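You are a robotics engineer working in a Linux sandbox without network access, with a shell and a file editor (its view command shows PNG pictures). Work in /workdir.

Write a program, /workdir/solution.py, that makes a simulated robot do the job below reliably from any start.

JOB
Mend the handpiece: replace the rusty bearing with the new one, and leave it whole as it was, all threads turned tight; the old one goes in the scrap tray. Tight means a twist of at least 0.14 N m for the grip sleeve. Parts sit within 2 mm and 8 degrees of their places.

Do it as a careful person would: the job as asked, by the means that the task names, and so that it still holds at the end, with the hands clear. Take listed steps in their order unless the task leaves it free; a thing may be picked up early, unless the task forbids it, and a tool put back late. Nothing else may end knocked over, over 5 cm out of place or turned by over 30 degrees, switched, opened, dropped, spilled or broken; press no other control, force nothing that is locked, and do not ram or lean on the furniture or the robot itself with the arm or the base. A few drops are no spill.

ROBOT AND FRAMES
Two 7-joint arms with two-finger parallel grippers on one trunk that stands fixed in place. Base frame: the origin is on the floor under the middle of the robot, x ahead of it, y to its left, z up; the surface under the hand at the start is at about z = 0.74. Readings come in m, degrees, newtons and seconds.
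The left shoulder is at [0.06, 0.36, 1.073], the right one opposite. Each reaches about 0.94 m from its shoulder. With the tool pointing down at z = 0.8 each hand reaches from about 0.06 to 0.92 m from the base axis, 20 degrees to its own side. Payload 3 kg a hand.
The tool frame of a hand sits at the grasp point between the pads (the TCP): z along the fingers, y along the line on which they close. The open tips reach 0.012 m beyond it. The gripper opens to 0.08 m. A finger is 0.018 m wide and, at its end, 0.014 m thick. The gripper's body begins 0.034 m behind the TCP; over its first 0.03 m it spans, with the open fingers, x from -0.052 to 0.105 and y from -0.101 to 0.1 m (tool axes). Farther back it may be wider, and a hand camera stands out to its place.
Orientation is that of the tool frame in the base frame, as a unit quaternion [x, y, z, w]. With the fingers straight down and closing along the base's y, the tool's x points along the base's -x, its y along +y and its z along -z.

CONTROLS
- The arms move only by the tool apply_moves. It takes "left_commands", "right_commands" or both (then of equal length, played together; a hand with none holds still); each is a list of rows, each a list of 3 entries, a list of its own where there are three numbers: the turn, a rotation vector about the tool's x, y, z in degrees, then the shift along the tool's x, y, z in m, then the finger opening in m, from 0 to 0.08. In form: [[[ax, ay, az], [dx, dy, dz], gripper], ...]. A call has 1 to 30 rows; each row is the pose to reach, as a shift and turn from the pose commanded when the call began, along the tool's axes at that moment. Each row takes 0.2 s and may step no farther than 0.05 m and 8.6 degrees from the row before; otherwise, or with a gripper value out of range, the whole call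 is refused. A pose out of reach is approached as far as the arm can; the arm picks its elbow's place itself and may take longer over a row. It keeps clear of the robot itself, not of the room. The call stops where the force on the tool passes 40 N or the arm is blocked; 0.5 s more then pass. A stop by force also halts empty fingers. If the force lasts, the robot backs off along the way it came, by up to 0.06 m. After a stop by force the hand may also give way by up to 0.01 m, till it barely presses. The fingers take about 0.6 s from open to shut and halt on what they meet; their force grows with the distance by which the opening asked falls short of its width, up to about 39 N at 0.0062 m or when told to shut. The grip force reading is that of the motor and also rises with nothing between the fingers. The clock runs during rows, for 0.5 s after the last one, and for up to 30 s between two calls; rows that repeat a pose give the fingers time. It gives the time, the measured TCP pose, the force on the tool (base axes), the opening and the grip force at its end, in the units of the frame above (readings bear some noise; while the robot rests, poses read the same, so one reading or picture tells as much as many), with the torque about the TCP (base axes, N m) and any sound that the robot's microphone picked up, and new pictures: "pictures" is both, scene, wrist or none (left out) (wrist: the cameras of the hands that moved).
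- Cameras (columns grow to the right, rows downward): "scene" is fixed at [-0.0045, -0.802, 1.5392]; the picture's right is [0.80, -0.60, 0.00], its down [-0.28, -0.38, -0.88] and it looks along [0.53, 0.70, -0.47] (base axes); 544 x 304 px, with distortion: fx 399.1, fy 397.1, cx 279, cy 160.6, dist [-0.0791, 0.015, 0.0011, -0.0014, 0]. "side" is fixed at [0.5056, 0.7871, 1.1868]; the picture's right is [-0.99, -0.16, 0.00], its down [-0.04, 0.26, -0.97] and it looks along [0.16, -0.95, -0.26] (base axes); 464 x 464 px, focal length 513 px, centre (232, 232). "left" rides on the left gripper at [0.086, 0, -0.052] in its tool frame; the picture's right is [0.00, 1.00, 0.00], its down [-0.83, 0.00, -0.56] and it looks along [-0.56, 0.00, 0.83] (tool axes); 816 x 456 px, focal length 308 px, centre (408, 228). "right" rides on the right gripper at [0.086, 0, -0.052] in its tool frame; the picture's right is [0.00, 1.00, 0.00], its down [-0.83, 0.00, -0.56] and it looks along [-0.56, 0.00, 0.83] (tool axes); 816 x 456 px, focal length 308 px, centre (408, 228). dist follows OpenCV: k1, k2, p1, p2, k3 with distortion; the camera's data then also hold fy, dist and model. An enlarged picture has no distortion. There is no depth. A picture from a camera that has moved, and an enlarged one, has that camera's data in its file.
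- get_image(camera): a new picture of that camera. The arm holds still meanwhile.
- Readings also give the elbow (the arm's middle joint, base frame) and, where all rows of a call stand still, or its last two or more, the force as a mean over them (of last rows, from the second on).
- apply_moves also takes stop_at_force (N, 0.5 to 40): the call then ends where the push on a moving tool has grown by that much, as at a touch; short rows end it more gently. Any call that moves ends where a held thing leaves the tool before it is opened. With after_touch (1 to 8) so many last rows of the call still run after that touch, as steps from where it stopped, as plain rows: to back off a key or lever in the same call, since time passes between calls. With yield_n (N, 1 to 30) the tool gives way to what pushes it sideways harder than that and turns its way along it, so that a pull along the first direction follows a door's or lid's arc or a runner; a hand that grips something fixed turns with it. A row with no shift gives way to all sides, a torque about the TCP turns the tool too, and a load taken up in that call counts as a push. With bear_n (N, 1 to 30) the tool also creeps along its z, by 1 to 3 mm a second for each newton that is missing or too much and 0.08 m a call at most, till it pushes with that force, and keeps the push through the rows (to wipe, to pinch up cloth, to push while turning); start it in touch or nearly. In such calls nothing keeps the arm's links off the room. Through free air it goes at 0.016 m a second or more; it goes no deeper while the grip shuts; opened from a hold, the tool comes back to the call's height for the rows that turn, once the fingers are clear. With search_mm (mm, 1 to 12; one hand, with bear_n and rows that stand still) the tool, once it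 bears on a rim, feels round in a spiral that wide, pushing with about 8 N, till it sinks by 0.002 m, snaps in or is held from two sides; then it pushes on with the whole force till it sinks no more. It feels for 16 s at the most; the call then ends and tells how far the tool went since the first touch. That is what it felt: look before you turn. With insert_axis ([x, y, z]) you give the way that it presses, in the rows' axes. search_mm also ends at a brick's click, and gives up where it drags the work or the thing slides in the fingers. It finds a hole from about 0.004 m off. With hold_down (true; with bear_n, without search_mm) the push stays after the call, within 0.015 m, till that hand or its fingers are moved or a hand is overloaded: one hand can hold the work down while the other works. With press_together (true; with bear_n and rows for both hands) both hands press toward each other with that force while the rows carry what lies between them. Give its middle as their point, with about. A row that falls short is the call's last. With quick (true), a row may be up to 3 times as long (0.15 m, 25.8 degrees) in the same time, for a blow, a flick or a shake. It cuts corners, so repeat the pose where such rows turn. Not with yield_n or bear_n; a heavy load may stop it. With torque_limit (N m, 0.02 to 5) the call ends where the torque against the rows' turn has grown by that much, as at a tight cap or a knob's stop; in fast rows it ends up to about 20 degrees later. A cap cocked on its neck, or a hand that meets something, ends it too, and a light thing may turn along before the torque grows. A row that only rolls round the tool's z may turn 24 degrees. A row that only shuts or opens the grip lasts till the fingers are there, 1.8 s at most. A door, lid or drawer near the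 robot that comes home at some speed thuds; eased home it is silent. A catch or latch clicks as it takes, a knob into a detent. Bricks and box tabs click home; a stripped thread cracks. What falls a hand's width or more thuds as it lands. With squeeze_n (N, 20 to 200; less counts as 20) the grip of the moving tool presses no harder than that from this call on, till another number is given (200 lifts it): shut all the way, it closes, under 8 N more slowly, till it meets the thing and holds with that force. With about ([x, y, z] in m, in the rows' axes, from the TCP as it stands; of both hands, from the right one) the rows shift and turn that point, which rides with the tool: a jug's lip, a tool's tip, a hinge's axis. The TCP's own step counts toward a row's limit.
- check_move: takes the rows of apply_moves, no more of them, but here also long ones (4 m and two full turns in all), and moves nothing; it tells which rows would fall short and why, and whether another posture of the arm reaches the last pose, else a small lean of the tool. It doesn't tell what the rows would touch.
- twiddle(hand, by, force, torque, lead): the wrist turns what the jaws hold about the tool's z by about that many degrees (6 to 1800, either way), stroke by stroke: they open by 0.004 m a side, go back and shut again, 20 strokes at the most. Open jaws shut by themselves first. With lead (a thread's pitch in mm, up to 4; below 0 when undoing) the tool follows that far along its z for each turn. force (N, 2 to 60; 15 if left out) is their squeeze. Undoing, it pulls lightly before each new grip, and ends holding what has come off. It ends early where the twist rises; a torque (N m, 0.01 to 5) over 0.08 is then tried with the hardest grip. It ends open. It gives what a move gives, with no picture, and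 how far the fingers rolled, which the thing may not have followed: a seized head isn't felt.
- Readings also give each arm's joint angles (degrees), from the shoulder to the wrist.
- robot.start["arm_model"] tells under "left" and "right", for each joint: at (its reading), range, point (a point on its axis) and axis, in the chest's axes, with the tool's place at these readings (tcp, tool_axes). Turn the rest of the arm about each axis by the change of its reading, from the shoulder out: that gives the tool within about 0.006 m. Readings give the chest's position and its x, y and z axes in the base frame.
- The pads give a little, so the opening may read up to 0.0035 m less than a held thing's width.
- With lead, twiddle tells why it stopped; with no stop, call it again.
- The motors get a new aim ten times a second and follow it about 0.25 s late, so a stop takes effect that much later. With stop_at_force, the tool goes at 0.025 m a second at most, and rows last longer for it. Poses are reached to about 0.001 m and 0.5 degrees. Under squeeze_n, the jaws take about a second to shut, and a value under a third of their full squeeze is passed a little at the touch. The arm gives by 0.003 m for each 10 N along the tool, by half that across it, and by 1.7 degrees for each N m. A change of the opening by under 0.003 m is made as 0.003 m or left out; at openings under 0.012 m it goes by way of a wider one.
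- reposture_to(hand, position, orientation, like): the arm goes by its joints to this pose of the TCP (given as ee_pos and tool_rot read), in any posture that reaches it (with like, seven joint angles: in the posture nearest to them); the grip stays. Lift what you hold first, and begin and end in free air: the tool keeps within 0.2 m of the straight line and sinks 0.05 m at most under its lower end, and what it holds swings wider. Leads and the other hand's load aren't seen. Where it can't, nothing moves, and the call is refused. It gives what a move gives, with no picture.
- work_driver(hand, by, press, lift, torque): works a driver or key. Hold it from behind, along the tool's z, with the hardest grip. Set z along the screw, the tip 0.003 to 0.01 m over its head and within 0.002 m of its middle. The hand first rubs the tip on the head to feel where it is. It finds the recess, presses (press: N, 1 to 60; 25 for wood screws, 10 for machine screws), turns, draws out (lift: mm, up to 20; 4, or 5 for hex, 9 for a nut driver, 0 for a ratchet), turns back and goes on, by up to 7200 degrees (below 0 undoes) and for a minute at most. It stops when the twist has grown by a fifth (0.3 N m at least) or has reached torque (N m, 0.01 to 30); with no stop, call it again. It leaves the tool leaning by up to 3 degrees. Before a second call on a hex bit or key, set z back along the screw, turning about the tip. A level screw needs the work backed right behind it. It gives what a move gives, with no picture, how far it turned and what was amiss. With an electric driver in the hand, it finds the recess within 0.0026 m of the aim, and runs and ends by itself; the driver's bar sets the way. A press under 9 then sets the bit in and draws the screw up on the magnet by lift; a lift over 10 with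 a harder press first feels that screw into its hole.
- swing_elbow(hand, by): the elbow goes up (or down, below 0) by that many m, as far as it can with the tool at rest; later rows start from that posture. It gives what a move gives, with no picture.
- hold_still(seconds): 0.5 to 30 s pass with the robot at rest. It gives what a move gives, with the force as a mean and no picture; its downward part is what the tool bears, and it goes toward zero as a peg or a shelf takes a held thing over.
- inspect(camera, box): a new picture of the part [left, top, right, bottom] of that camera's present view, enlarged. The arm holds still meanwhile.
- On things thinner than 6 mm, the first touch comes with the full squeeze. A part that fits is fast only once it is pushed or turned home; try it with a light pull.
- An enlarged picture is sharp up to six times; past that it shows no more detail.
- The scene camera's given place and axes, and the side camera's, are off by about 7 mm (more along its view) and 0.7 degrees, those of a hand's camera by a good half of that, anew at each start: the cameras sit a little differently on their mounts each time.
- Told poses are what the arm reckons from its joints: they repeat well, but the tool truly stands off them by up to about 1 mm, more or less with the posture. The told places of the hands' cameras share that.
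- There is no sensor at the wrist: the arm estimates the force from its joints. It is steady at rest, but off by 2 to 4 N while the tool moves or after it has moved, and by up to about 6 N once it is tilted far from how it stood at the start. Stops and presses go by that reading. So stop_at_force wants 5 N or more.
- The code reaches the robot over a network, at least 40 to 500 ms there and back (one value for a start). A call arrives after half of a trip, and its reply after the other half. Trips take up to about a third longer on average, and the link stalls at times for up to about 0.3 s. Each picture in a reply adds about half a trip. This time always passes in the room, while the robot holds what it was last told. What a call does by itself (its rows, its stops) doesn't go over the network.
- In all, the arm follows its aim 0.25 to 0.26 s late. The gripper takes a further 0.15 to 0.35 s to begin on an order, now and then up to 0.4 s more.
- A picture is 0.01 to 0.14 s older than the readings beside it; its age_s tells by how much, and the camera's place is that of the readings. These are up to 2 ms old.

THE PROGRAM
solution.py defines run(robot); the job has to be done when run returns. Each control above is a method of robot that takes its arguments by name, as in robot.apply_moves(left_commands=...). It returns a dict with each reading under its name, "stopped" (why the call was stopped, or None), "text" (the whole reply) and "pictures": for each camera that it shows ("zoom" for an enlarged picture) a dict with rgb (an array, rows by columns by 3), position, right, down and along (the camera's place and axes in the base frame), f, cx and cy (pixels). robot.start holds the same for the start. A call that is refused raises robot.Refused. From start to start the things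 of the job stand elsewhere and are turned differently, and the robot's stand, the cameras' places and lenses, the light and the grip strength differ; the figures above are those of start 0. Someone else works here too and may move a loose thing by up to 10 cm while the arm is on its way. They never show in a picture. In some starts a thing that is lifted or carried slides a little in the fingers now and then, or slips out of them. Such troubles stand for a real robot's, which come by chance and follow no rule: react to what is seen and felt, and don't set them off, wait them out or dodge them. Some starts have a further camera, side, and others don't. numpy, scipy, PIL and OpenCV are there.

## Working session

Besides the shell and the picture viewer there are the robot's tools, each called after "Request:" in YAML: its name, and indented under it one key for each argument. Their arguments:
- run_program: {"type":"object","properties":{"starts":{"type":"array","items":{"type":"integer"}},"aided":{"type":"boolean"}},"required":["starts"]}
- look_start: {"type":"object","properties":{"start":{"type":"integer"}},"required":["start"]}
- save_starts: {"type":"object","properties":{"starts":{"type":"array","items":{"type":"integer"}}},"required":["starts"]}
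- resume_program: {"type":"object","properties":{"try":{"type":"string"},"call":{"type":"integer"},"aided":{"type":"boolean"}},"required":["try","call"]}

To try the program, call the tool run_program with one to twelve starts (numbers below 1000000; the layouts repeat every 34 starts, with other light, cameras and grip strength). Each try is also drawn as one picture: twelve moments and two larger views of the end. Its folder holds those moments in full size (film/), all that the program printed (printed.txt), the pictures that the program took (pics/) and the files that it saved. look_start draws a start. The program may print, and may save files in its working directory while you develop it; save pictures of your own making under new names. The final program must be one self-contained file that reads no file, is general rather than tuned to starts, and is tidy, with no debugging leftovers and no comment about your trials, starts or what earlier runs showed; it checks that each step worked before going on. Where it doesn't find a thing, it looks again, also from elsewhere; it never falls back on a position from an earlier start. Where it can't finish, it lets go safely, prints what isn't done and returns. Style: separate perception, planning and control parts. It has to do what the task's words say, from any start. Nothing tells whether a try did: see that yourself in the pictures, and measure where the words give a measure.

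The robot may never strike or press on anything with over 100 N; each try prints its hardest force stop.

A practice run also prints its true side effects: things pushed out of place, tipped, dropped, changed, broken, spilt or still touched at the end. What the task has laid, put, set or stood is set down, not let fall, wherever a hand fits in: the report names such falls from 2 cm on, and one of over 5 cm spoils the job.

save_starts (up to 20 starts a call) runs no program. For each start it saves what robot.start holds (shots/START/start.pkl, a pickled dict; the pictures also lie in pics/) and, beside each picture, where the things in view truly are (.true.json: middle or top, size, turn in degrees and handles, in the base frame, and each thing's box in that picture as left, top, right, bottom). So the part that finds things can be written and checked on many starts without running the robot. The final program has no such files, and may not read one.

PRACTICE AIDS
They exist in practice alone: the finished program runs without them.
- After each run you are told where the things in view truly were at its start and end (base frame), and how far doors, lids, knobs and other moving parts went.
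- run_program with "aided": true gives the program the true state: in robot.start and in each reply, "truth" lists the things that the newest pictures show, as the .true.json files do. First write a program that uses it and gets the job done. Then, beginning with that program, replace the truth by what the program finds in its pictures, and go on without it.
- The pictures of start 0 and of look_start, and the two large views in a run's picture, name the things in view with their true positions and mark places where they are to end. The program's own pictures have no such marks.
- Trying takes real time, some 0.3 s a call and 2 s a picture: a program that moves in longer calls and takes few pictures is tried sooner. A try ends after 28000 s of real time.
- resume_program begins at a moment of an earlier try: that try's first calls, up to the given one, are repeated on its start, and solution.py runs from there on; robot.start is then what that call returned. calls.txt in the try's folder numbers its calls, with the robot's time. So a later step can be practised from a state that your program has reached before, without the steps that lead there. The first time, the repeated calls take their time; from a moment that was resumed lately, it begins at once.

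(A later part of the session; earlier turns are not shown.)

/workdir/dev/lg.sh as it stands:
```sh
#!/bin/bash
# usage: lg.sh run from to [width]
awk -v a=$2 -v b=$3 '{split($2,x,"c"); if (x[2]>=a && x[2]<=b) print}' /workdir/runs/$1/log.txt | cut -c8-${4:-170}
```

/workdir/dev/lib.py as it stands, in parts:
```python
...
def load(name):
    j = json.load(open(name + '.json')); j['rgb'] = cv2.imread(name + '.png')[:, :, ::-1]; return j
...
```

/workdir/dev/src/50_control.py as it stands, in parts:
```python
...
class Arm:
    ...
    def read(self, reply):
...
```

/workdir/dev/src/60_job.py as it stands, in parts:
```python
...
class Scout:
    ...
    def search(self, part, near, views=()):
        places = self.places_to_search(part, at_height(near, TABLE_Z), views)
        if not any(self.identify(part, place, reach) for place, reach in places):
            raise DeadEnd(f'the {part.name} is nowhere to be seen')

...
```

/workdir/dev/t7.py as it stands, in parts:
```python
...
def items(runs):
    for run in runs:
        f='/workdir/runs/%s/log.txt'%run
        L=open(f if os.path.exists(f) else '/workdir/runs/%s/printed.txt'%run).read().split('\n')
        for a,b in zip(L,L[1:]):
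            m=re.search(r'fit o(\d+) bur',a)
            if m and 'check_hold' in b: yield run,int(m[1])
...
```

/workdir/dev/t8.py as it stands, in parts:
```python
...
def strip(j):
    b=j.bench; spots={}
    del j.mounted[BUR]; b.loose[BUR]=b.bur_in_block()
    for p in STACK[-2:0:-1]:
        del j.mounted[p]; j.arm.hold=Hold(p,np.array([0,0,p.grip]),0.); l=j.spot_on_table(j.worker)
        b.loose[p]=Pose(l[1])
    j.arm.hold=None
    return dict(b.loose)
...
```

```bash
cd /workdir; cat > dev/drops.py <<'EOF'
import glob, re, sys, json, numpy as np, pickle
KEY = {'bur': 'grinding bur', 'nose cone': 'nose cone', 'grip sleeve': 'grip sleeve', 'front bearing': 'red', 'spring': 'prel', 'spacer': 'brass', 'rusty bearing': 'rusty', 'new bearing': 'bearing'}
for lg in sorted(sum((glob.glob('/workdir/runs/%s*/log.txt' % a) for a in sys.argv[1:]), [])):
    L = open(lg).read().split('\n'); d = lg[:-7]
    for i, l in enumerate(L):
        real = 'TROUBLE' in l and 'held thing left' in l
        if real or ('TEST DROP' in l and 'row' in l):
            rec = next(x for x in L[i:] if '> recover' in x); nm = rec.split('recover ')[1].strip()
            ident = next((j for j in range(i, len(L)) if 'identify %s True' % nm in L[j] or '> fit' in L[j] or '> lay_aside' in L[j] or '> scrap' in L[j]), None)
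            t = None
            if ident:
                f = [x for x in L[i:ident] if 'fit o' in x]
                if f:
                    n = int(re.search(r'fit o(\d+)', f[-1]).group(1)); T = pickle.load(open(d + 'o%03d.pkl' % n, 'rb'))['truth']
                    t = next((v for k, v in T.items() if k.startswith(KEY[nm])), None)
            prev = next(x for x in L[i::-1] if 'fit o' in x); p0 = re.search(r'at \[(.*?)\]', prev).group(1).split()
            w = re.search(r'row (\d+\S*)', l).group(1)
            print(lg.split('/')[-2], l.split()[1], 'REAL' if real else 'test', nm, 'row', w, l.split('TROUBLE in ')[1].split()[0] if real else l[l.index('['):], 'from', np.array(p0, float).round(2), '->', t and (t['centre'], t['tilt']))
EOF
python3 dev/drops.py 035 036 037 038 | grep REAL | cut -c1-150;  python3 dev/drops.py 038 | grep test | awk '{$1="";$3="";print}' | sed 's/from.*->/->/' | cut -c1-110
```

```text
035_start36 c95 REAL nose cone row 6 set_down from [0.64 0.12 0.83] -> None
035_start37 c366 REAL front bearing row 4 fit from [0.65 0.2  0.76] -> ([0.664, 0.182, 0.743], 180)
035_start38 c488 REAL grip sleeve row 5 fit from [0.72 0.13 0.77] -> ([0.716, 0.05, 0.753], 96)
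035_start45 c487 REAL bur row 10 fit from [0.82 0.27 0.77] -> ([0.778, 0.104, 0.748], 83)
035_start49 c286 REAL spacer row 6 fit from [0.66 0.18 0.77] -> ([0.697, 0.2, 0.746], 90)
035_start55 c215 REAL spacer row 5 take_off from [0.79 0.17 0.83] -> ([0.79, 0.17, 0.839], 0)
036_start0 c730 REAL nose cone row 9 fit from [0.66 0.22 0.77] -> ([0.521, 0.088, 0.749], 112)
036_start0 c791 REAL nose cone row 11 fit from [0.67 0.23 0.76] -> ([0.684, 0.17, 0.753], 0)
037_start45 c296 REAL spacer row 14 fit from [0.53 0.13 0.77] -> ([0.619, 0.054, 0.746], 90)
037_start60 c93 REAL nose cone row 7 set_down from [0.79 0.17 0.89] -> ([0.724, 0.234, 0.749], 112)
037_start60 c238 REAL rusty bearing row 6 wring from [0.79 0.17 0.85] -> ([0.79, 0.17, 0.867], 0)
037_start60 c540 REAL nose cone row 3 pick_up from [0.67 0.23 0.75] -> ([0.659, 0.228, 0.749], 112)
037_start63 c508 REAL bur row 11 fit from [0.82 0.32 0.77] -> ([0.773, 0.237, 0.742], 87)
037_start67 c88 REAL nose cone row 7 set_down from [0.67 0.36 0.83] -> ([0.711, 0.352, 0.749], 112)
038_start70 c139 REAL front bearing row 6 set_down from [0.58 0.03 0.81] -> ([0.57, 0.028, 0.743], 0)
038_start70 c394 REAL front bearing row 9 fit from [0.57 0.03 0.76] -> ([0.592, 0.059, 0.747], 90)
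038_start72 c100 REAL grip sleeve row 1 recover from [0.79 0.05 0.89] -> ([0.79, 0.07, 0.845], 0)
038_start72 c112 REAL grip sleeve row 3 take_off from [0.79 0.07 0.82] -> ([0.79, 0.07, 0.845], 0)
038_start72 c325 REAL new bearing row 4 set_down from [ 0.8  -0.06  0.77] -> ([0.602, 0.053, 0.748], 90)
038_start74 c145 REAL front bearing row 7 set_down from [0.69 0.07 0.89] -> ([0.565, 0.112, 0.747], 90)
 c79  nose cone row 7/7 [0.5572 0.0668 0.947 ] -> ([0.589, 0.067, 0.753], 0)
 c226  rusty bearing row 4/8 [0.6809 0.0168 0.954 ] -> ([0.698, -0.138, 0.747], 180)
 c410  spring row 10/13 [0.6137 0.0432 0.946 ] -> ([0.569, 0.028, 0.745], 0)
 c470  front bearing row 9/12 [0.6304 0.1208 0.9469] -> ([0.598, 0.147, 0.743], 0)
 c638  bur row 4/13 [0.7716 0.2671 0.9302] -> ([0.77, 0.27, 0.769], 5)
 c663  bur row 11/13 [0.7101 0.1203 0.9608] -> ([0.706, 0.151, 0.742], 87)
 c42  bur row 4/9 [ 0.6281 -0.1453 0.9616] -> ([0.629, -0.176, 0.742], 87)
 c72  nose cone row 17/22 [ 0.5798 -0.004 0.9469] -> ([0.584, -0.006, 0.753], 0)
 c262  new bearing row 9/11 [ 0.6238 -0.0859 0.9465] -> ([0.601, -0.104, 0.743], 0)
 c333  spacer row 15/31 [ 0.5905 -0.0614 0.9473] -> ([0.586, -0.061, 0.746], 0)
 c357  spacer row 6/9 [ 0.5846 -0.0627 0.9466] -> ([0.593, -0.056, 0.746], 0)
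 c528  spring row 19/26 [ 0.6579 -0.3776 0.9466] -> ([0.549, -0.379, 0.746], 90)
 c615  spring row 12/17 [ 0.6583 -0.2085 0.9464] -> ([0.754, -0.214, 0.746], 90)
 c257  new bearing row 5/13 [0.6897 0.0009 0.919 ] -> ([0.688, -0.001, 0.743], 0)
 c448  front bearing row 11/13 [0.6942 0.0953 0.9471] -> ([0.67, 0.078, 0.743], 0)
 c473  front bearing row 12/12 [0.7403 0.1199 0.9469] -> ([0.483, 0.183, 0.743], 180)
 c667  bur row 8/13 [0.7901 0.2444 0.9603] -> ([0.819, 0.282, 0.757], 132)
 c707  bur row 13/23 [0.7167 0.2171 0.9593] -> ([0.787, 0.301, 0.742], 87)
 c45  bur row 6/9 [0.7837 0.2948 0.963 ] -> ([0.806, 0.318, 0.742], 87)
 c135  front bearing row 4/10 [0.6993 0.137 0.9465] -> ([0.514, 0.21, 0.003], 0)
 c47  bur row 11/22 [0.8347 0.2738 0.9625] -> ([0.832, 0.276, 0.742], 87)
 c75  nose cone row 8/8 [0.6405 0.1451 0.9473] -> ([0.695, 0.123, 0.753], 0)
 c502  spring row 10/15 [0.7228 0.1943 0.9473] -> ([0.698, 0.236, 0.745], 0)
 c746  bur row 14/44 [0.6613 0.1338 1.005 ] -> ([0.592, 0.182, 0.742], 87)
 c109  grip sleeve row 11/17 [0.7181 0.2002 0.9655] -> ([0.645, 0.16, 0.753], 96)
 c162  spring row 7/9 [0.6518 0.0778 0.9468] -> ([0.679, 0.087, 0.745], 0)
 c186  spacer row 7/10 [0.6598 0.0919 0.9472] -> ([0.884, 0.282, 0.746], 90)
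 c393  spacer row 8/8 [0.5762 0.0465 0.9468] -> ([0.884, 0.282, 0.746], 90)
 c42  bur row 4/9 [0.7201 0.1448 0.9612] -> ([0.698, 0.12, 0.749], 107)
 c114  grip sleeve row 14/18 [0.6677 0.1816 0.9644] -> ([0.697, 0.134, 0.757], 83)
 c238  rusty bearing row 6/24 [ 0.6439 -0.134 0.9612] -> ([0.64, -0.13, 0.743], 0)
 c266  rusty bearing row 9/24 [ 0.6532 -0.1406 0.9587] -> ([0.606, -0.148, 0.743], 0)
 c319  new bearing row 10/12 [0.6832 0.0355 0.9472] -> ([0.682, -0.118, 0.743], 0)
 c462  spring row 6/12 [0.5997 0.2047 0.947 ] -> ([0.622, 0.184, 0.745], 0)
 c487  spring row 4/11 [0.621 0.1852 0.8904] -> ([0.621, 0.183, 0.745], 0)
 c163  spring row 4/8 [0.6476 0.139 0.9464] -> None
 c48  bur row 5/8 [0.8013 0.2839 0.9627] -> ([0.811, 0.247, 0.742], 87)
 c109  grip sleeve row 9/16 [0.7303 0.2522 0.9651] -> ([0.632, 0.391, 0.753], 96)
 c175  spring row 9/11 [0.6281 0.2657 0.9464] -> ([0.617, 0.273, 0.745], 0)
 c245  rusty bearing row 8/8 [0.6533 0.0876 0.965 ] -> ([0.693, 0.113, 0.743], 0)
 c165  spring row 9/10 [ 0.5587 -0.0063 0.9465] -> ([0.575, 0.001, 0.745], 0)
 c234  rusty bearing row 18/20 [ 0.6666 -0.0846 0.9491] -> ([0.665, -0.085, 0.747], 0)
 c525  bur row 13/13 [0.7397 0.0705 0.9592] -> ([0.731, 0.18, 0.742], 87)
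 c45  bur row 8/9 [0.7968 0.2475 0.9646] -> ([0.747, 0.295, 0.742], 87)
 c342  spring row 14/14 [0.74 0.0702 0.9465] -> ([0.701, 0.082, 0.751], 0)
 c42  bur row 7/8 [0.7954 0.2404 0.9641] -> ([0.804, 0.309, 0.742], 87)
 c181  spacer row 8/10 [0.5831 0.1152 0.9468] -> ([0.63, 0.101, 0.746], 0)
 c559  bur row 12/45 [0.6239 0.0751 1.0053] -> ([0.642, 0.06, 0.742], 87)
```

```bash
cd /workdir; dev/lg.sh 038_start76 245 286 140 | grep -v "> \|stands_out"; dev/lg.sh 038_start74 114 135 140 | grep -v "> \|stands_out"; dev/lg.sh 038_start74 592 638 140 | grep -v "> \|stands_out"
```

```text
c245     ! ['heard: thud']
c245   TEST DROP rusty bearing row 8/8 [0.6533 0.0876 0.965 ]
c251       strays o051 ['[0.702 0.115] 18x7']
c254        fit o052 rusty bearing sup 0.53 seen 1.00 at [0.6943 0.12   0.7485] lean 89.8 err [-2.   5.8  5.5] tilt 0
c254        fit o053 rusty bearing sup 0.77 seen 1.00 at [0.6936 0.1135 0.74  ] lean 0.0 err [0.6 0.5 0.5] tilt 0
c257        fit o054 rusty bearing sup 0.87 seen 1.00 at [0.693  0.1128 0.74  ] lean 0.0 err [ 0.  -0.2  0.5] tilt 0
c257      identify rusty bearing True at [0.7021 0.1146 0.74  ]
c258     choose_grasp rusty bearing az 196 tilt 5 p [0.6987 0.1148 0.7537] skew 0 shift -6 off -0 hold 5 left room 1.7
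c265      fit o055 rusty bearing sup 0.20 seen 1.00 at [0.6929 0.113  0.74  ] lean 0.0 err [-0.1 -0.   0.5] tilt 0
c266      fit o056 rusty bearing sup 0.37 seen 1.00 at [0.6831 0.1117 0.7485] lean 89.8 err [-6.4 -1.3  5.5] tilt 0
c266      fit o057 rusty bearing sup 0.21 seen 1.00 at [0.6972 0.097  0.74  ] lean 0.0 err [  4.2 -16.    0.5] tilt 0
c266   TROUBLE in pick_up : the rusty bearing does not rest where it should
c270       strays o058 ['[0.698 0.113] 25x10', '[0.596 0.083] 23x4']
c273        fit o059 rusty bearing sup 0.50 seen 1.00 at [0.6911 0.1172 0.7485] lean 89.6 err [-3.7  1.1  5.5] tilt 0
c273        fit o060 rusty bearing sup 0.88 seen 1.00 at [0.6934 0.1127 0.74  ] lean 0.0 err [ 0.4 -0.3  0.5] tilt 0
c276        fit o061 rusty bearing sup 0.89 seen 1.00 at [0.693  0.1124 0.74  ] lean 0.0 err [ 0.  -0.6  0.5] tilt 0
c276      identify rusty bearing True at [0.6982 0.1132 0.74  ]
c277     choose_grasp rusty bearing az 196 tilt 4 p [0.6993 0.1125 0.7536] skew 0 shift -6 off 2 hold 4 left room 1.6
c284      fit o062 rusty bearing sup 0.24 seen 1.00 at [0.6926 0.1135 0.74  ] lean 0.0 err [-0.4  0.5  0.5] tilt 0
c285      fit o063 rusty bearing sup 0.34 seen 1.00 at [0.6865 0.0987 0.7485] lean 90.2 err [ -3.8 -12.1   5.5] tilt 0
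c285      fit o064 rusty bearing sup 0.23 seen 1.00 at [0.6965 0.0999 0.74  ] lean 0.0 err [  3.5 -13.1   0.5] tilt 0
c285   TROUBLE in pick_up : the rusty bearing does not rest where it should
c114     ! ['heard: thud']
c114   TEST DROP grip sleeve row 14/18 [0.6677 0.1816 0.9644]
c121       strays o024 ['[0.699 0.147] 26x23']
c124        fit o025 grip sleeve sup 0.52 seen 1.00 at [0.708  0.1097 0.7557] lean 95.3 err [ 0.7  0.5 -3.8] tilt 83
c124        fit o026 grip sleeve sup 0.41 seen 1.00 at [0.7021 0.1303 0.74  ] lean 0.0 err [ 5.1 -3.7 10. ] tilt 83
c124        fit o027 grip sleeve sup 0.56 seen 1.00 at [0.6968 0.1065 0.7554] lean 94.7 err [-2.2 -0.6 -3.8] tilt 83
c124        fit o028 grip sleeve sup 0.56 seen 1.00 at [0.6991 0.1077 0.7555] lean 94.8 err [ 0.   0.5 -3.8] tilt 83
c127        fit o029 grip sleeve sup 0.49 seen 1.00 at [0.7071 0.115  0.7559] lean 95.7 err [ 7.3  7.7 -3.8] tilt 83
c128        fit o030 grip sleeve sup 0.62 seen 1.00 at [0.6949 0.1608 0.7543] lean 92.3 err [ 2.5  0.2 -3.8] tilt 83
c128        fit o031 grip sleeve sup 0.35 seen 1.00 at [0.7074 0.1246 0.74  ] lean 0.0 err [10.4 -9.4 10. ] tilt 83
c128        fit o032 grip sleeve sup 0.71 seen 1.00 at [0.693  0.1602 0.7549] lean 93.6 err [ 1.9 -0.1 -3.8] tilt 83
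c128        fit o033 grip sleeve sup 0.62 seen 1.00 at [0.6932 0.1605 0.7537] lean 91.1 err [ 1.5  0.1 -3.8] tilt 83
c128      identify grip sleeve True at [0.699  0.1473 0.74  ]
c132      fit o034 front bearing sup 0.75 seen 1.00 at [0.6905 0.0709 0.8543] lean 0.7 err [ 0.5  0.8 -0.7] tilt 0
c134     grip  left p [0.6903 0.0704 0.8685] lag 0.4 w 0.0129 q7 -0 tilt 0
c594      fit o116 front bearing sup 0.71 seen 1.00 at [0.69   0.0712 0.8549] lean 0.5 err [ 0.1  1.2 -0.1] tilt 0
c594    is_home front bearing True off 0.6
c595     choose_grasp grip sleeve az 101 tilt -26 p [0.6963 0.1452 0.7583] skew 0 shift 0 off 0 hold -117 left room 5.4
c602      fit o117 grip sleeve sup 0.51 seen 1.00 at [0.693  0.1611 0.7538] lean 90.7 err [ 1.   0.6 -3.6] tilt 83
c603      fit o118 grip sleeve sup 0.55 seen 1.00 at [0.6929 0.1621 0.7548] lean 93.4 err [ 1.1  1.7 -3.8] tilt 83
c603      fit o119 grip sleeve sup 0.39 seen 1.00 at [0.6961 0.1436 0.74  ] lean 0.0 err [-0.9  9.6 10. ] tilt 83
c603      fit o120 grip sleeve sup 0.57 seen 1.00 at [0.6946 0.1494 0.7546] lean 92.9 err [  1.8 -11.2  -3.8] tilt 83
c603      fit o121 grip sleeve sup 0.50 seen 1.00 at [0.6953 0.1481 0.7554] lean 94.6 err [  2.7 -12.5  -3.8] tilt 83
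c603   TROUBLE in pick_up : the grip sleeve does not rest where it should
c607       strays o122 ['[0.699 0.147] 34x26']
c610        fit o123 grip sleeve sup 0.51 seen 1.00 at [0.649  0.1142 0.7548] lean 93.3 err [-21.4 -15.8  -3.8] tilt 83
c610        fit o124 grip sleeve sup 0.43 seen 1.00 at [0.7011 0.1298 0.74  ] lean 0.0 err [ 4.1 -4.2 10. ] tilt 83
c610        fit o125 grip sleeve sup 0.58 seen 1.00 at [0.7056 0.1089 0.755 ] lean 93.9 err [-0.3  0.3 -3.8] tilt 83
c610        fit o126 grip sleeve sup 0.57 seen 1.00 at [0.7054 0.1092 0.7545] lean 92.6 err [-1.2  0.4 -3.8] tilt 83
c610      identify grip sleeve False at [0.6992 0.147  0.74  ]
c622       strays o127 ['[0.687 0.153] 16x8', '[0.704 0.147] 33x13']
c625        fit o128 grip sleeve sup 0.60 seen 1.00 at [0.6973 0.1077 0.7553] lean 94.4 err [-0.1  0.6 -3.8] tilt 83
c625        fit o129 grip sleeve sup 0.47 seen 1.00 at [0.6961 0.146  0.74  ] lean 0.0 err [-0.9 12.  10. ] tilt 83
c625        fit o130 grip sleeve sup 0.55 seen 1.00 at [0.6942 0.1578 0.7556] lean 95.0 err [ 1.4 -2.8 -3.8] tilt 83
c625        fit o131 grip sleeve sup 0.56 seen 1.00 at [0.6941 0.1583 0.7559] lean 95.8 err [ 1.3 -2.3 -3.8] tilt 83
c628        fit o132 grip sleeve sup 0.37 seen 1.00 at [0.7057 0.1146 0.7553] lean 94.5 err [ 8.2  7.5 -3.8] tilt 83
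c629        fit o133 grip sleeve sup 0.64 seen 1.00 at [0.7013 0.1143 0.7556] lean 95.2 err [ 0.3  6.9 -3.8] tilt 83
c629        fit o134 grip sleeve sup 0.36 seen 1.00 at [0.7033 0.1248 0.74  ] lean 0.0 err [ 6.3 -9.2 10. ] tilt 83
c629        fit o135 grip sleeve sup 0.71 seen 1.00 at [0.6928 0.1603 0.7549] lean 93.6 err [ 1.8 -0.  -3.8] tilt 83
c629        fit o136 grip sleeve sup 0.65 seen 1.00 at [0.6931 0.1607 0.7534] lean 90.4 err [ 1.4  0.2 -3.8] tilt 83
c629      identify grip sleeve True at [0.6872 0.153  0.74  ]
c630     choose_grasp grip sleeve az 101 tilt -26 p [0.6962 0.1453 0.7583] skew 0 shift 0 off 0 hold -116 left room 5.4
c636      fit o137 grip sleeve sup 0.50 seen 1.00 at [0.6926 0.163  0.7538] lean 90.7 err [ 0.9  2.6 -3.5] tilt 83
c637      fit o138 grip sleeve sup 0.54 seen 1.00 at [0.6936 0.1584 0.7545] lean 92.8 err [ 1.6 -2.1 -3.8] tilt 83
c637      fit o139 grip sleeve sup 0.38 seen 1.00 at [0.697  0.1448 0.74  ] lean 0.0 err [-0.  10.8 10. ] tilt 83
c637      fit o140 grip sleeve sup 0.55 seen 1.00 at [0.7023 0.1094 0.7551] lean 94.0 err [-0.5  1.7 -3.8] tilt 83
c637      fit o141 grip sleeve sup 0.45 seen 1.00 at [0.7023 0.1097 0.7548] lean 93.5 err [-0.5  2.  -3.8] tilt 83
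c637   TROUBLE in pick_up : the grip sleeve does not rest where it should
```

```bash
cd /workdir; dev/lg.sh 038_start70 707 726 140 | grep -v "> \|stands_out"; dev/lg.sh 038_start73 162 215 140 | grep "strays\|identify\|DROP"; dev/lg.sh 038_start73 393 424 140 | grep -v "> \|stands_out" | tail -8; dev/lg.sh 038_start71 135 160 140 | grep -v "> \|stands_out" | head -20
```

```text
c707     ! ['heard: thud, thud, thud']
c707   TEST DROP bur row 13/23 [0.7167 0.2171 0.9593]
c715      fit o126 bur sup 0.24 seen 1.00 at [0.8194 0.3207 0.745 ] lean 4.0 err [31.1 18.6 27.3] tilt 87
c718       strays o127 ['[0.787 0.303] 44x7']
c721        fit o128 bur sup 0.75 seen 1.00 at [0.7855 0.2775 0.7412] lean 86.7 err [-0.5  0.9  0.7] tilt 87
c724        fit o129 bur sup 0.69 seen 1.00 at [0.7893 0.2785 0.7412] lean 86.7 err [3.  1.8 0.7] tilt 87
c725        fit o130 bur sup 0.74 seen 1.00 at [0.7867 0.2787 0.7415] lean 87.2 err [0.6 2.1 0.7] tilt 87
c725      identify bur True at [0.7866 0.303  0.74  ]
c725     choose_grasp bur None
c725   TROUBLE in pick_up : the bur cannot be got at
c162   TEST DROP spring row 7/9 [0.6518 0.0778 0.9468]
c168       strays o034 ['[0.679 0.087] 14x9', '[0.623 0.138] 23x17']
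c174      identify spring True at [0.6789 0.0874 0.74  ]
c186   TEST DROP spacer row 7/10 [0.6598 0.0919 0.9472]
c192       strays o040 ['[0.623 0.138] 23x17', '[ 0.615 -0.005] 12x12']
c195      identify spacer False at [0.6233 0.1377 0.74  ]
c202      identify spacer True at [ 0.6147 -0.0054  0.74  ]
c418        fit o099 spacer sup 0.34 seen 1.00 at [0.6301 0.1389 0.74  ] lean 0.0 err [-253.9 -143.1   -0. ] tilt 90
c418      identify spacer False at [0.6222 0.1373 0.74  ]
c421        fit o100 spacer sup 0.90 seen 1.00 at [0.8769 0.2824 0.746 ] lean 90.2 err [-1.1  0.8 -0. ] tilt 90
c421        fit o101 spacer sup 0.43 seen 1.00 at [0.8828 0.2833 0.74  ] lean 0.0 err [-1.2  1.3 -0. ] tilt 90
c424        fit o102 spacer sup 0.90 seen 1.00 at [0.8788 0.2817 0.7459] lean 89.6 err [ 0.8  0.3 -0. ] tilt 90
c424      identify spacer True at [0.8838 0.2782 0.74  ]
c424     choose_grasp spacer None
c424   TROUBLE in pick_up : the spacer cannot be got at
c135     ! ['heard: thud']
c135   TEST DROP front bearing row 4/10 [0.6993 0.137  0.9465]
c136     ! ['heard: thud, thud']
c137     ! ['heard: thud']
c154       strays o027 ['[0.351 0.106] 102x5']
c157        fit o028 front bearing sup 0.40 seen 1.00 at [0.3412 0.0868 0.7475] lean 90.4 err [-169.9 -124.1  744.5] tilt 0
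c157        fit o029 front bearing sup 0.20 seen 1.00 at [0.3565 0.0864 0.74  ] lean 0.0 err [-157.5 -123.6  740. ] tilt 0
c157      identify front bearing False at [0.3513 0.1061 0.74  ]
c160        fit o030 front bearing sup 0.49 seen 1.00 at [0.6974 0.1223 0.7525] lean 90.7 err [186.4 -87.7 749.5] tilt 0
c160        fit o031 front bearing sup 0.35 seen 1.00 at [0.7034 0.1208 0.745 ] lean 0.0 err [189.4 -89.2 745. ] tilt 0
c160      identify front bearing False at [0.7059 0.1261 0.745 ]
```

```bash
cd /workdir && wc -l dev/src/*.py && cat dev/build.sh && cat dev/x2.py && cat dev/src/28_locate.py
```

```text
   120 dev/src/00_head.py
   155 dev/src/10_shapes.py
    84 dev/src/15_parts.py
   204 dev/src/20_fit.py
   137 dev/src/25_table.py
   152 dev/src/28_locate.py
   504 dev/src/40_plan.py
   230 dev/src/50_control.py
   674 dev/src/60_job.py
  2260 total
#!/bin/bash
cd /workdir/dev
if [ "$1" = final ]; then cat src/*.py > ../solution.py; else cat src/*.py debug.py $1 > ../solution.py; fi
python3 -c "import ast;ast.parse(open('/workdir/solution.py').read())"; wc -l ../solution.py
_D.drop_p = 0.3; _D.salt = 1


# ======================================================================================
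# Perception: finding the parts
# ======================================================================================

def measure_mount(picture, opening):
    """How a hand's camera sits off its told place, judged by the fingers, and how well they were seen."""
    view = View(picture)
    offsets = lattice(span(0.008, 0.0007), span(0.008, 0.0007), span(0.012, 0.001)) @ view.told.R.T
    fit = locate_shape(finger_shape(opening), view, [view.tool], offsets, 0.0007, [0.003] * 3, [0.2] * 3)
    return CAMERA_MOUNT.inverse() @ fit.pose.inverse() @ view.told, fit.support


def locate_resting(part, view, guess, reach):
    """A part that rests as a guessed pose has it, within some reach of that place."""
    shape, guesses, turn_sd = part.shape, [guess], [0, 0, 0]
    if not guess.is_upright:
        turn_sd = [3, 3, 5]
    elif part is BUR:
        shape, turn_sd = SUNK_BUR, [3, 3, 0]
        guesses = [Pose(guess.p, turned(lean)) for lean in lattice(span(3, 3), span(3, 3), [0])]
    step = max(0.4 * MM, reach / 30)
    offsets = lattice(span(reach, step), span(reach, step), [0])
    return locate_shape(shape, view, guesses, offsets, step, [0.003, 0.003, 0.0002], turn_sd)


def sight_plane(pose, tool):
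    """Normal of the plane through a hand's camera and a part's axis.  One picture tells no more of the part's lean."""
    return unit(np.cross(pose.axis, pose.p - (tool @ CAMERA_MOUNT).p))


def set_in_planes(pose, pivot, normals):
    """A pose, swung about a point on its axis till the axis lies in two planes."""
    axis = np.cross(*normals)
    return pose.swung(aligning(pose.axis, axis * np.sign(axis @ pose.axis)), pose.place(pivot * UP))


def locate_lying_bur(view, place, reach):
    """The bur is too thin to be searched for by its edges alone, so its green band is found first."""
    top = TopView([view], place, reach + 0.012, 0.4 * MM, place[2] + BUR.shape.radius)
    green = top.points[top.anywhere(is_green)]
    if len(green) < 8:
        return Fit(Pose(place), 0.0, 0.0)
    poses = [BUR.shape.lying(place, angle, *BUR.shape.slopes) for angle in range(0, 360, 3)]
    guesses = [pose.shifted(np.median(green, 0) - pose.place(BUR_BAND)) for pose in poses]
    offsets = lattice(span(0.001, 0.0005), span(0.001, 0.0005), [0])
    return locate_shape(BUR.shape, view, guesses, offsets, 0.0005, [0.001, 0.001, 0.0003], [3, 3, 3], keep=8)


def locate_in_any_pose(part, view, place, reach):
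    """A part that lies or stands near a point of a surface."""
    if part is BUR:
        return locate_lying_bur(view, place, reach)
    shape, step = part.shape, reach / 20
    angles = np.linspace(0, 360, max(18, int(shape.length / 0.0008)), endpoint=False)
    guesses = [shape.lying(place, angle, slope) for angle in angles for slope in shape.slopes]
    offsets = lattice(span(reach, step), span(reach, step), [0])

    def lying_in(picture):
        return locate_shape(shape, picture, guesses, offsets, step, [0.003, 0.003, 0.0003], [3, 3, 6], keep=10)

    fits = [lying_in(view), locate_resting(part, view, Pose(place), reach)]
    if part is SLEEVE:      # its flanks are fainter than the gleams and grooves that run along them
        fits.append(locate_resting(part, view, lying_in(view.hues(place)).pose, 0.002))
    return max(fits, key=lambda fit: fit.support)


def stands_out(shape, view, pose):
    """The share of a shape's area whose colour is not found round it."""
    body = np.zeros_like(view.blind)
    circles = [view.project(pose.place([radius * towards(angle) + height * UP for angle in range(0, 360, 20)]))
               for radius, height in shape.outside]
    for pair in zip(circles, circles[1:]):
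        cv2.fillConvexPoly(body, cv2.convexHull(np.vstack(pair).astype(np.int32)), 1)
    gap = cv2.distanceTransform(1 - body, cv2.DIST_L2, 3) / view.pixels_per_metre(pose.p)
    own, around = (view.smooth[area & (view.blind == 0)] for area in (body > 0, (gap > 0.0015) & (gap < 0.005)))
    if min(len(own), len(around)) < 20:
        return 0.0
    own, around = (tint_of(colours[::1 + len(colours) // 500]) / (0.06, 0.06, 0.2) for colours in (own, around))
    return float(np.mean((cdist(own, around, 'chebyshev') < 1).mean(1) < 0.04))


def resembles(part, view, pose):
    """Whether the colours at a pose suit a part.  The new bearing differs from the rusty one in its blue seal."""
    if stands_out(part.shape, view, pose) < 0.4:
        return False
    if part.shape is not NEW_BEARING.shape:
        return True
    face = part.shape.length * UP * (pose.local(view.camera.p)[2] > 0)
    tints = tint_of(view.colours(pose.place(SEAL_POINTS + face))) - view.table_tint
    return (is_blue(*tints.T).sum() > len(tints) / 3) == (part is NEW_BEARING)


def locate_on_axis(part, view, axis, lowest, highest):
    """A part that sits on the spindle with its foot between two heights."""
    offsets = lattice(span(0.0004, 0.0004), span(0.0004, 0.0004), np.arange(0, highest - lowest, 0.0004))
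    return locate_shape(SUNK_BUR if part is BUR else part.shape, view, [Pose(at_height(axis, lowest))], offsets, 0.0004,
                        [0.0001, 0.0001, 0.003], [2, 2, 0])


@dataclass(frozen=True)
class Hold:
    """How a part sits in the fingers: its foot in the tool frame, and the hand's tilt that sets it upright."""
    part: Part
    foot: np.ndarray
    tilt: float
    askew: bool = False     # it was not taken square to its axis, so it is only good for laying down again

    @staticmethod
    def of(part, tool, pose):
        held = tool.inverse() @ pose
        tilt = float(np.degrees(np.arctan2(held.axis[0], -held.axis[2])))
        if part.reversible and abs(tilt) > 90:
            return Hold(part, held.place(part.shape.length * UP), wrapped(tilt + 180))
        return Hold(part, held.p, tilt)

    @property
    def pose(self):
        return Pose(self.foot, turned([0, -self.tilt, 0]) @ np.diag([1.0, -1, -1]))

    @property
    def is_sound(self):
        """Whether the part can be fitted to the handpiece with this hold."""
        if self.askew:
            return False
        if self.part is BUR:
            return -65 < self.tilt < 50
        return abs(self.tilt) < 17 and -self.foot @ self.pose.axis < self.part.grip + 0.003


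def locate_in_fingers(view, expected, slid=False, turn=0):
    """Fit a held part that may have slid far and turned by up to an angle.  Returns the hold and its support."""
    part, tool = expected.part, view.tool
    shape, pose = HELD_SPRING if part is SPRING else part.shape, tool @ expected.pose
    frame = np.column_stack([np.cross(tool.R[:, 1], pose.axis), tool.R[:, 1], pose.axis])
    if slid:
        pad = tool.place([0, 0, 0.006])
        guesses = [pose.swung(turned(tool.R[:, 1] * angle), pad) for angle in span(turn, 4 if part is SLEEVE else 8)]
        offsets = lattice(span(0.004, 0.0005), [0], np.arange(-0.012, 0.005, 0.0005)) @ frame.T
        fit = locate_shape(shape, view, guesses, offsets, 0.0005, [0.001, 0.0003, 0.001], [0.5, 0.7 + turn / 20, 0], frame, 12)
    else:
        offsets = lattice([0], span(0.0004, 0.0004), span(0.0016, 0.0004)) @ frame.T
        fit = locate_shape(shape, view, [pose], offsets, 0.0004, [0.0002, 0.0003, 0.001], [0.5, 0.7, 0], frame)
    return Hold.of(part, tool, fit.pose), fit.support


def locate_holes(view, block):
    """Pose of the block, made exact by the rims of its holes."""
    guesses = [block.swung(turned(UP * turn), block.p) for turn in (-6, -3, 0, 3, 6)]
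    offsets = lattice(span(0.007, 0.0005), span(0.007, 0.0005), [0])
    return locate_shape(HOLES, view, guesses, offsets, 0.0005, [0.002, 0.002, 0], [0, 0, 3])
```

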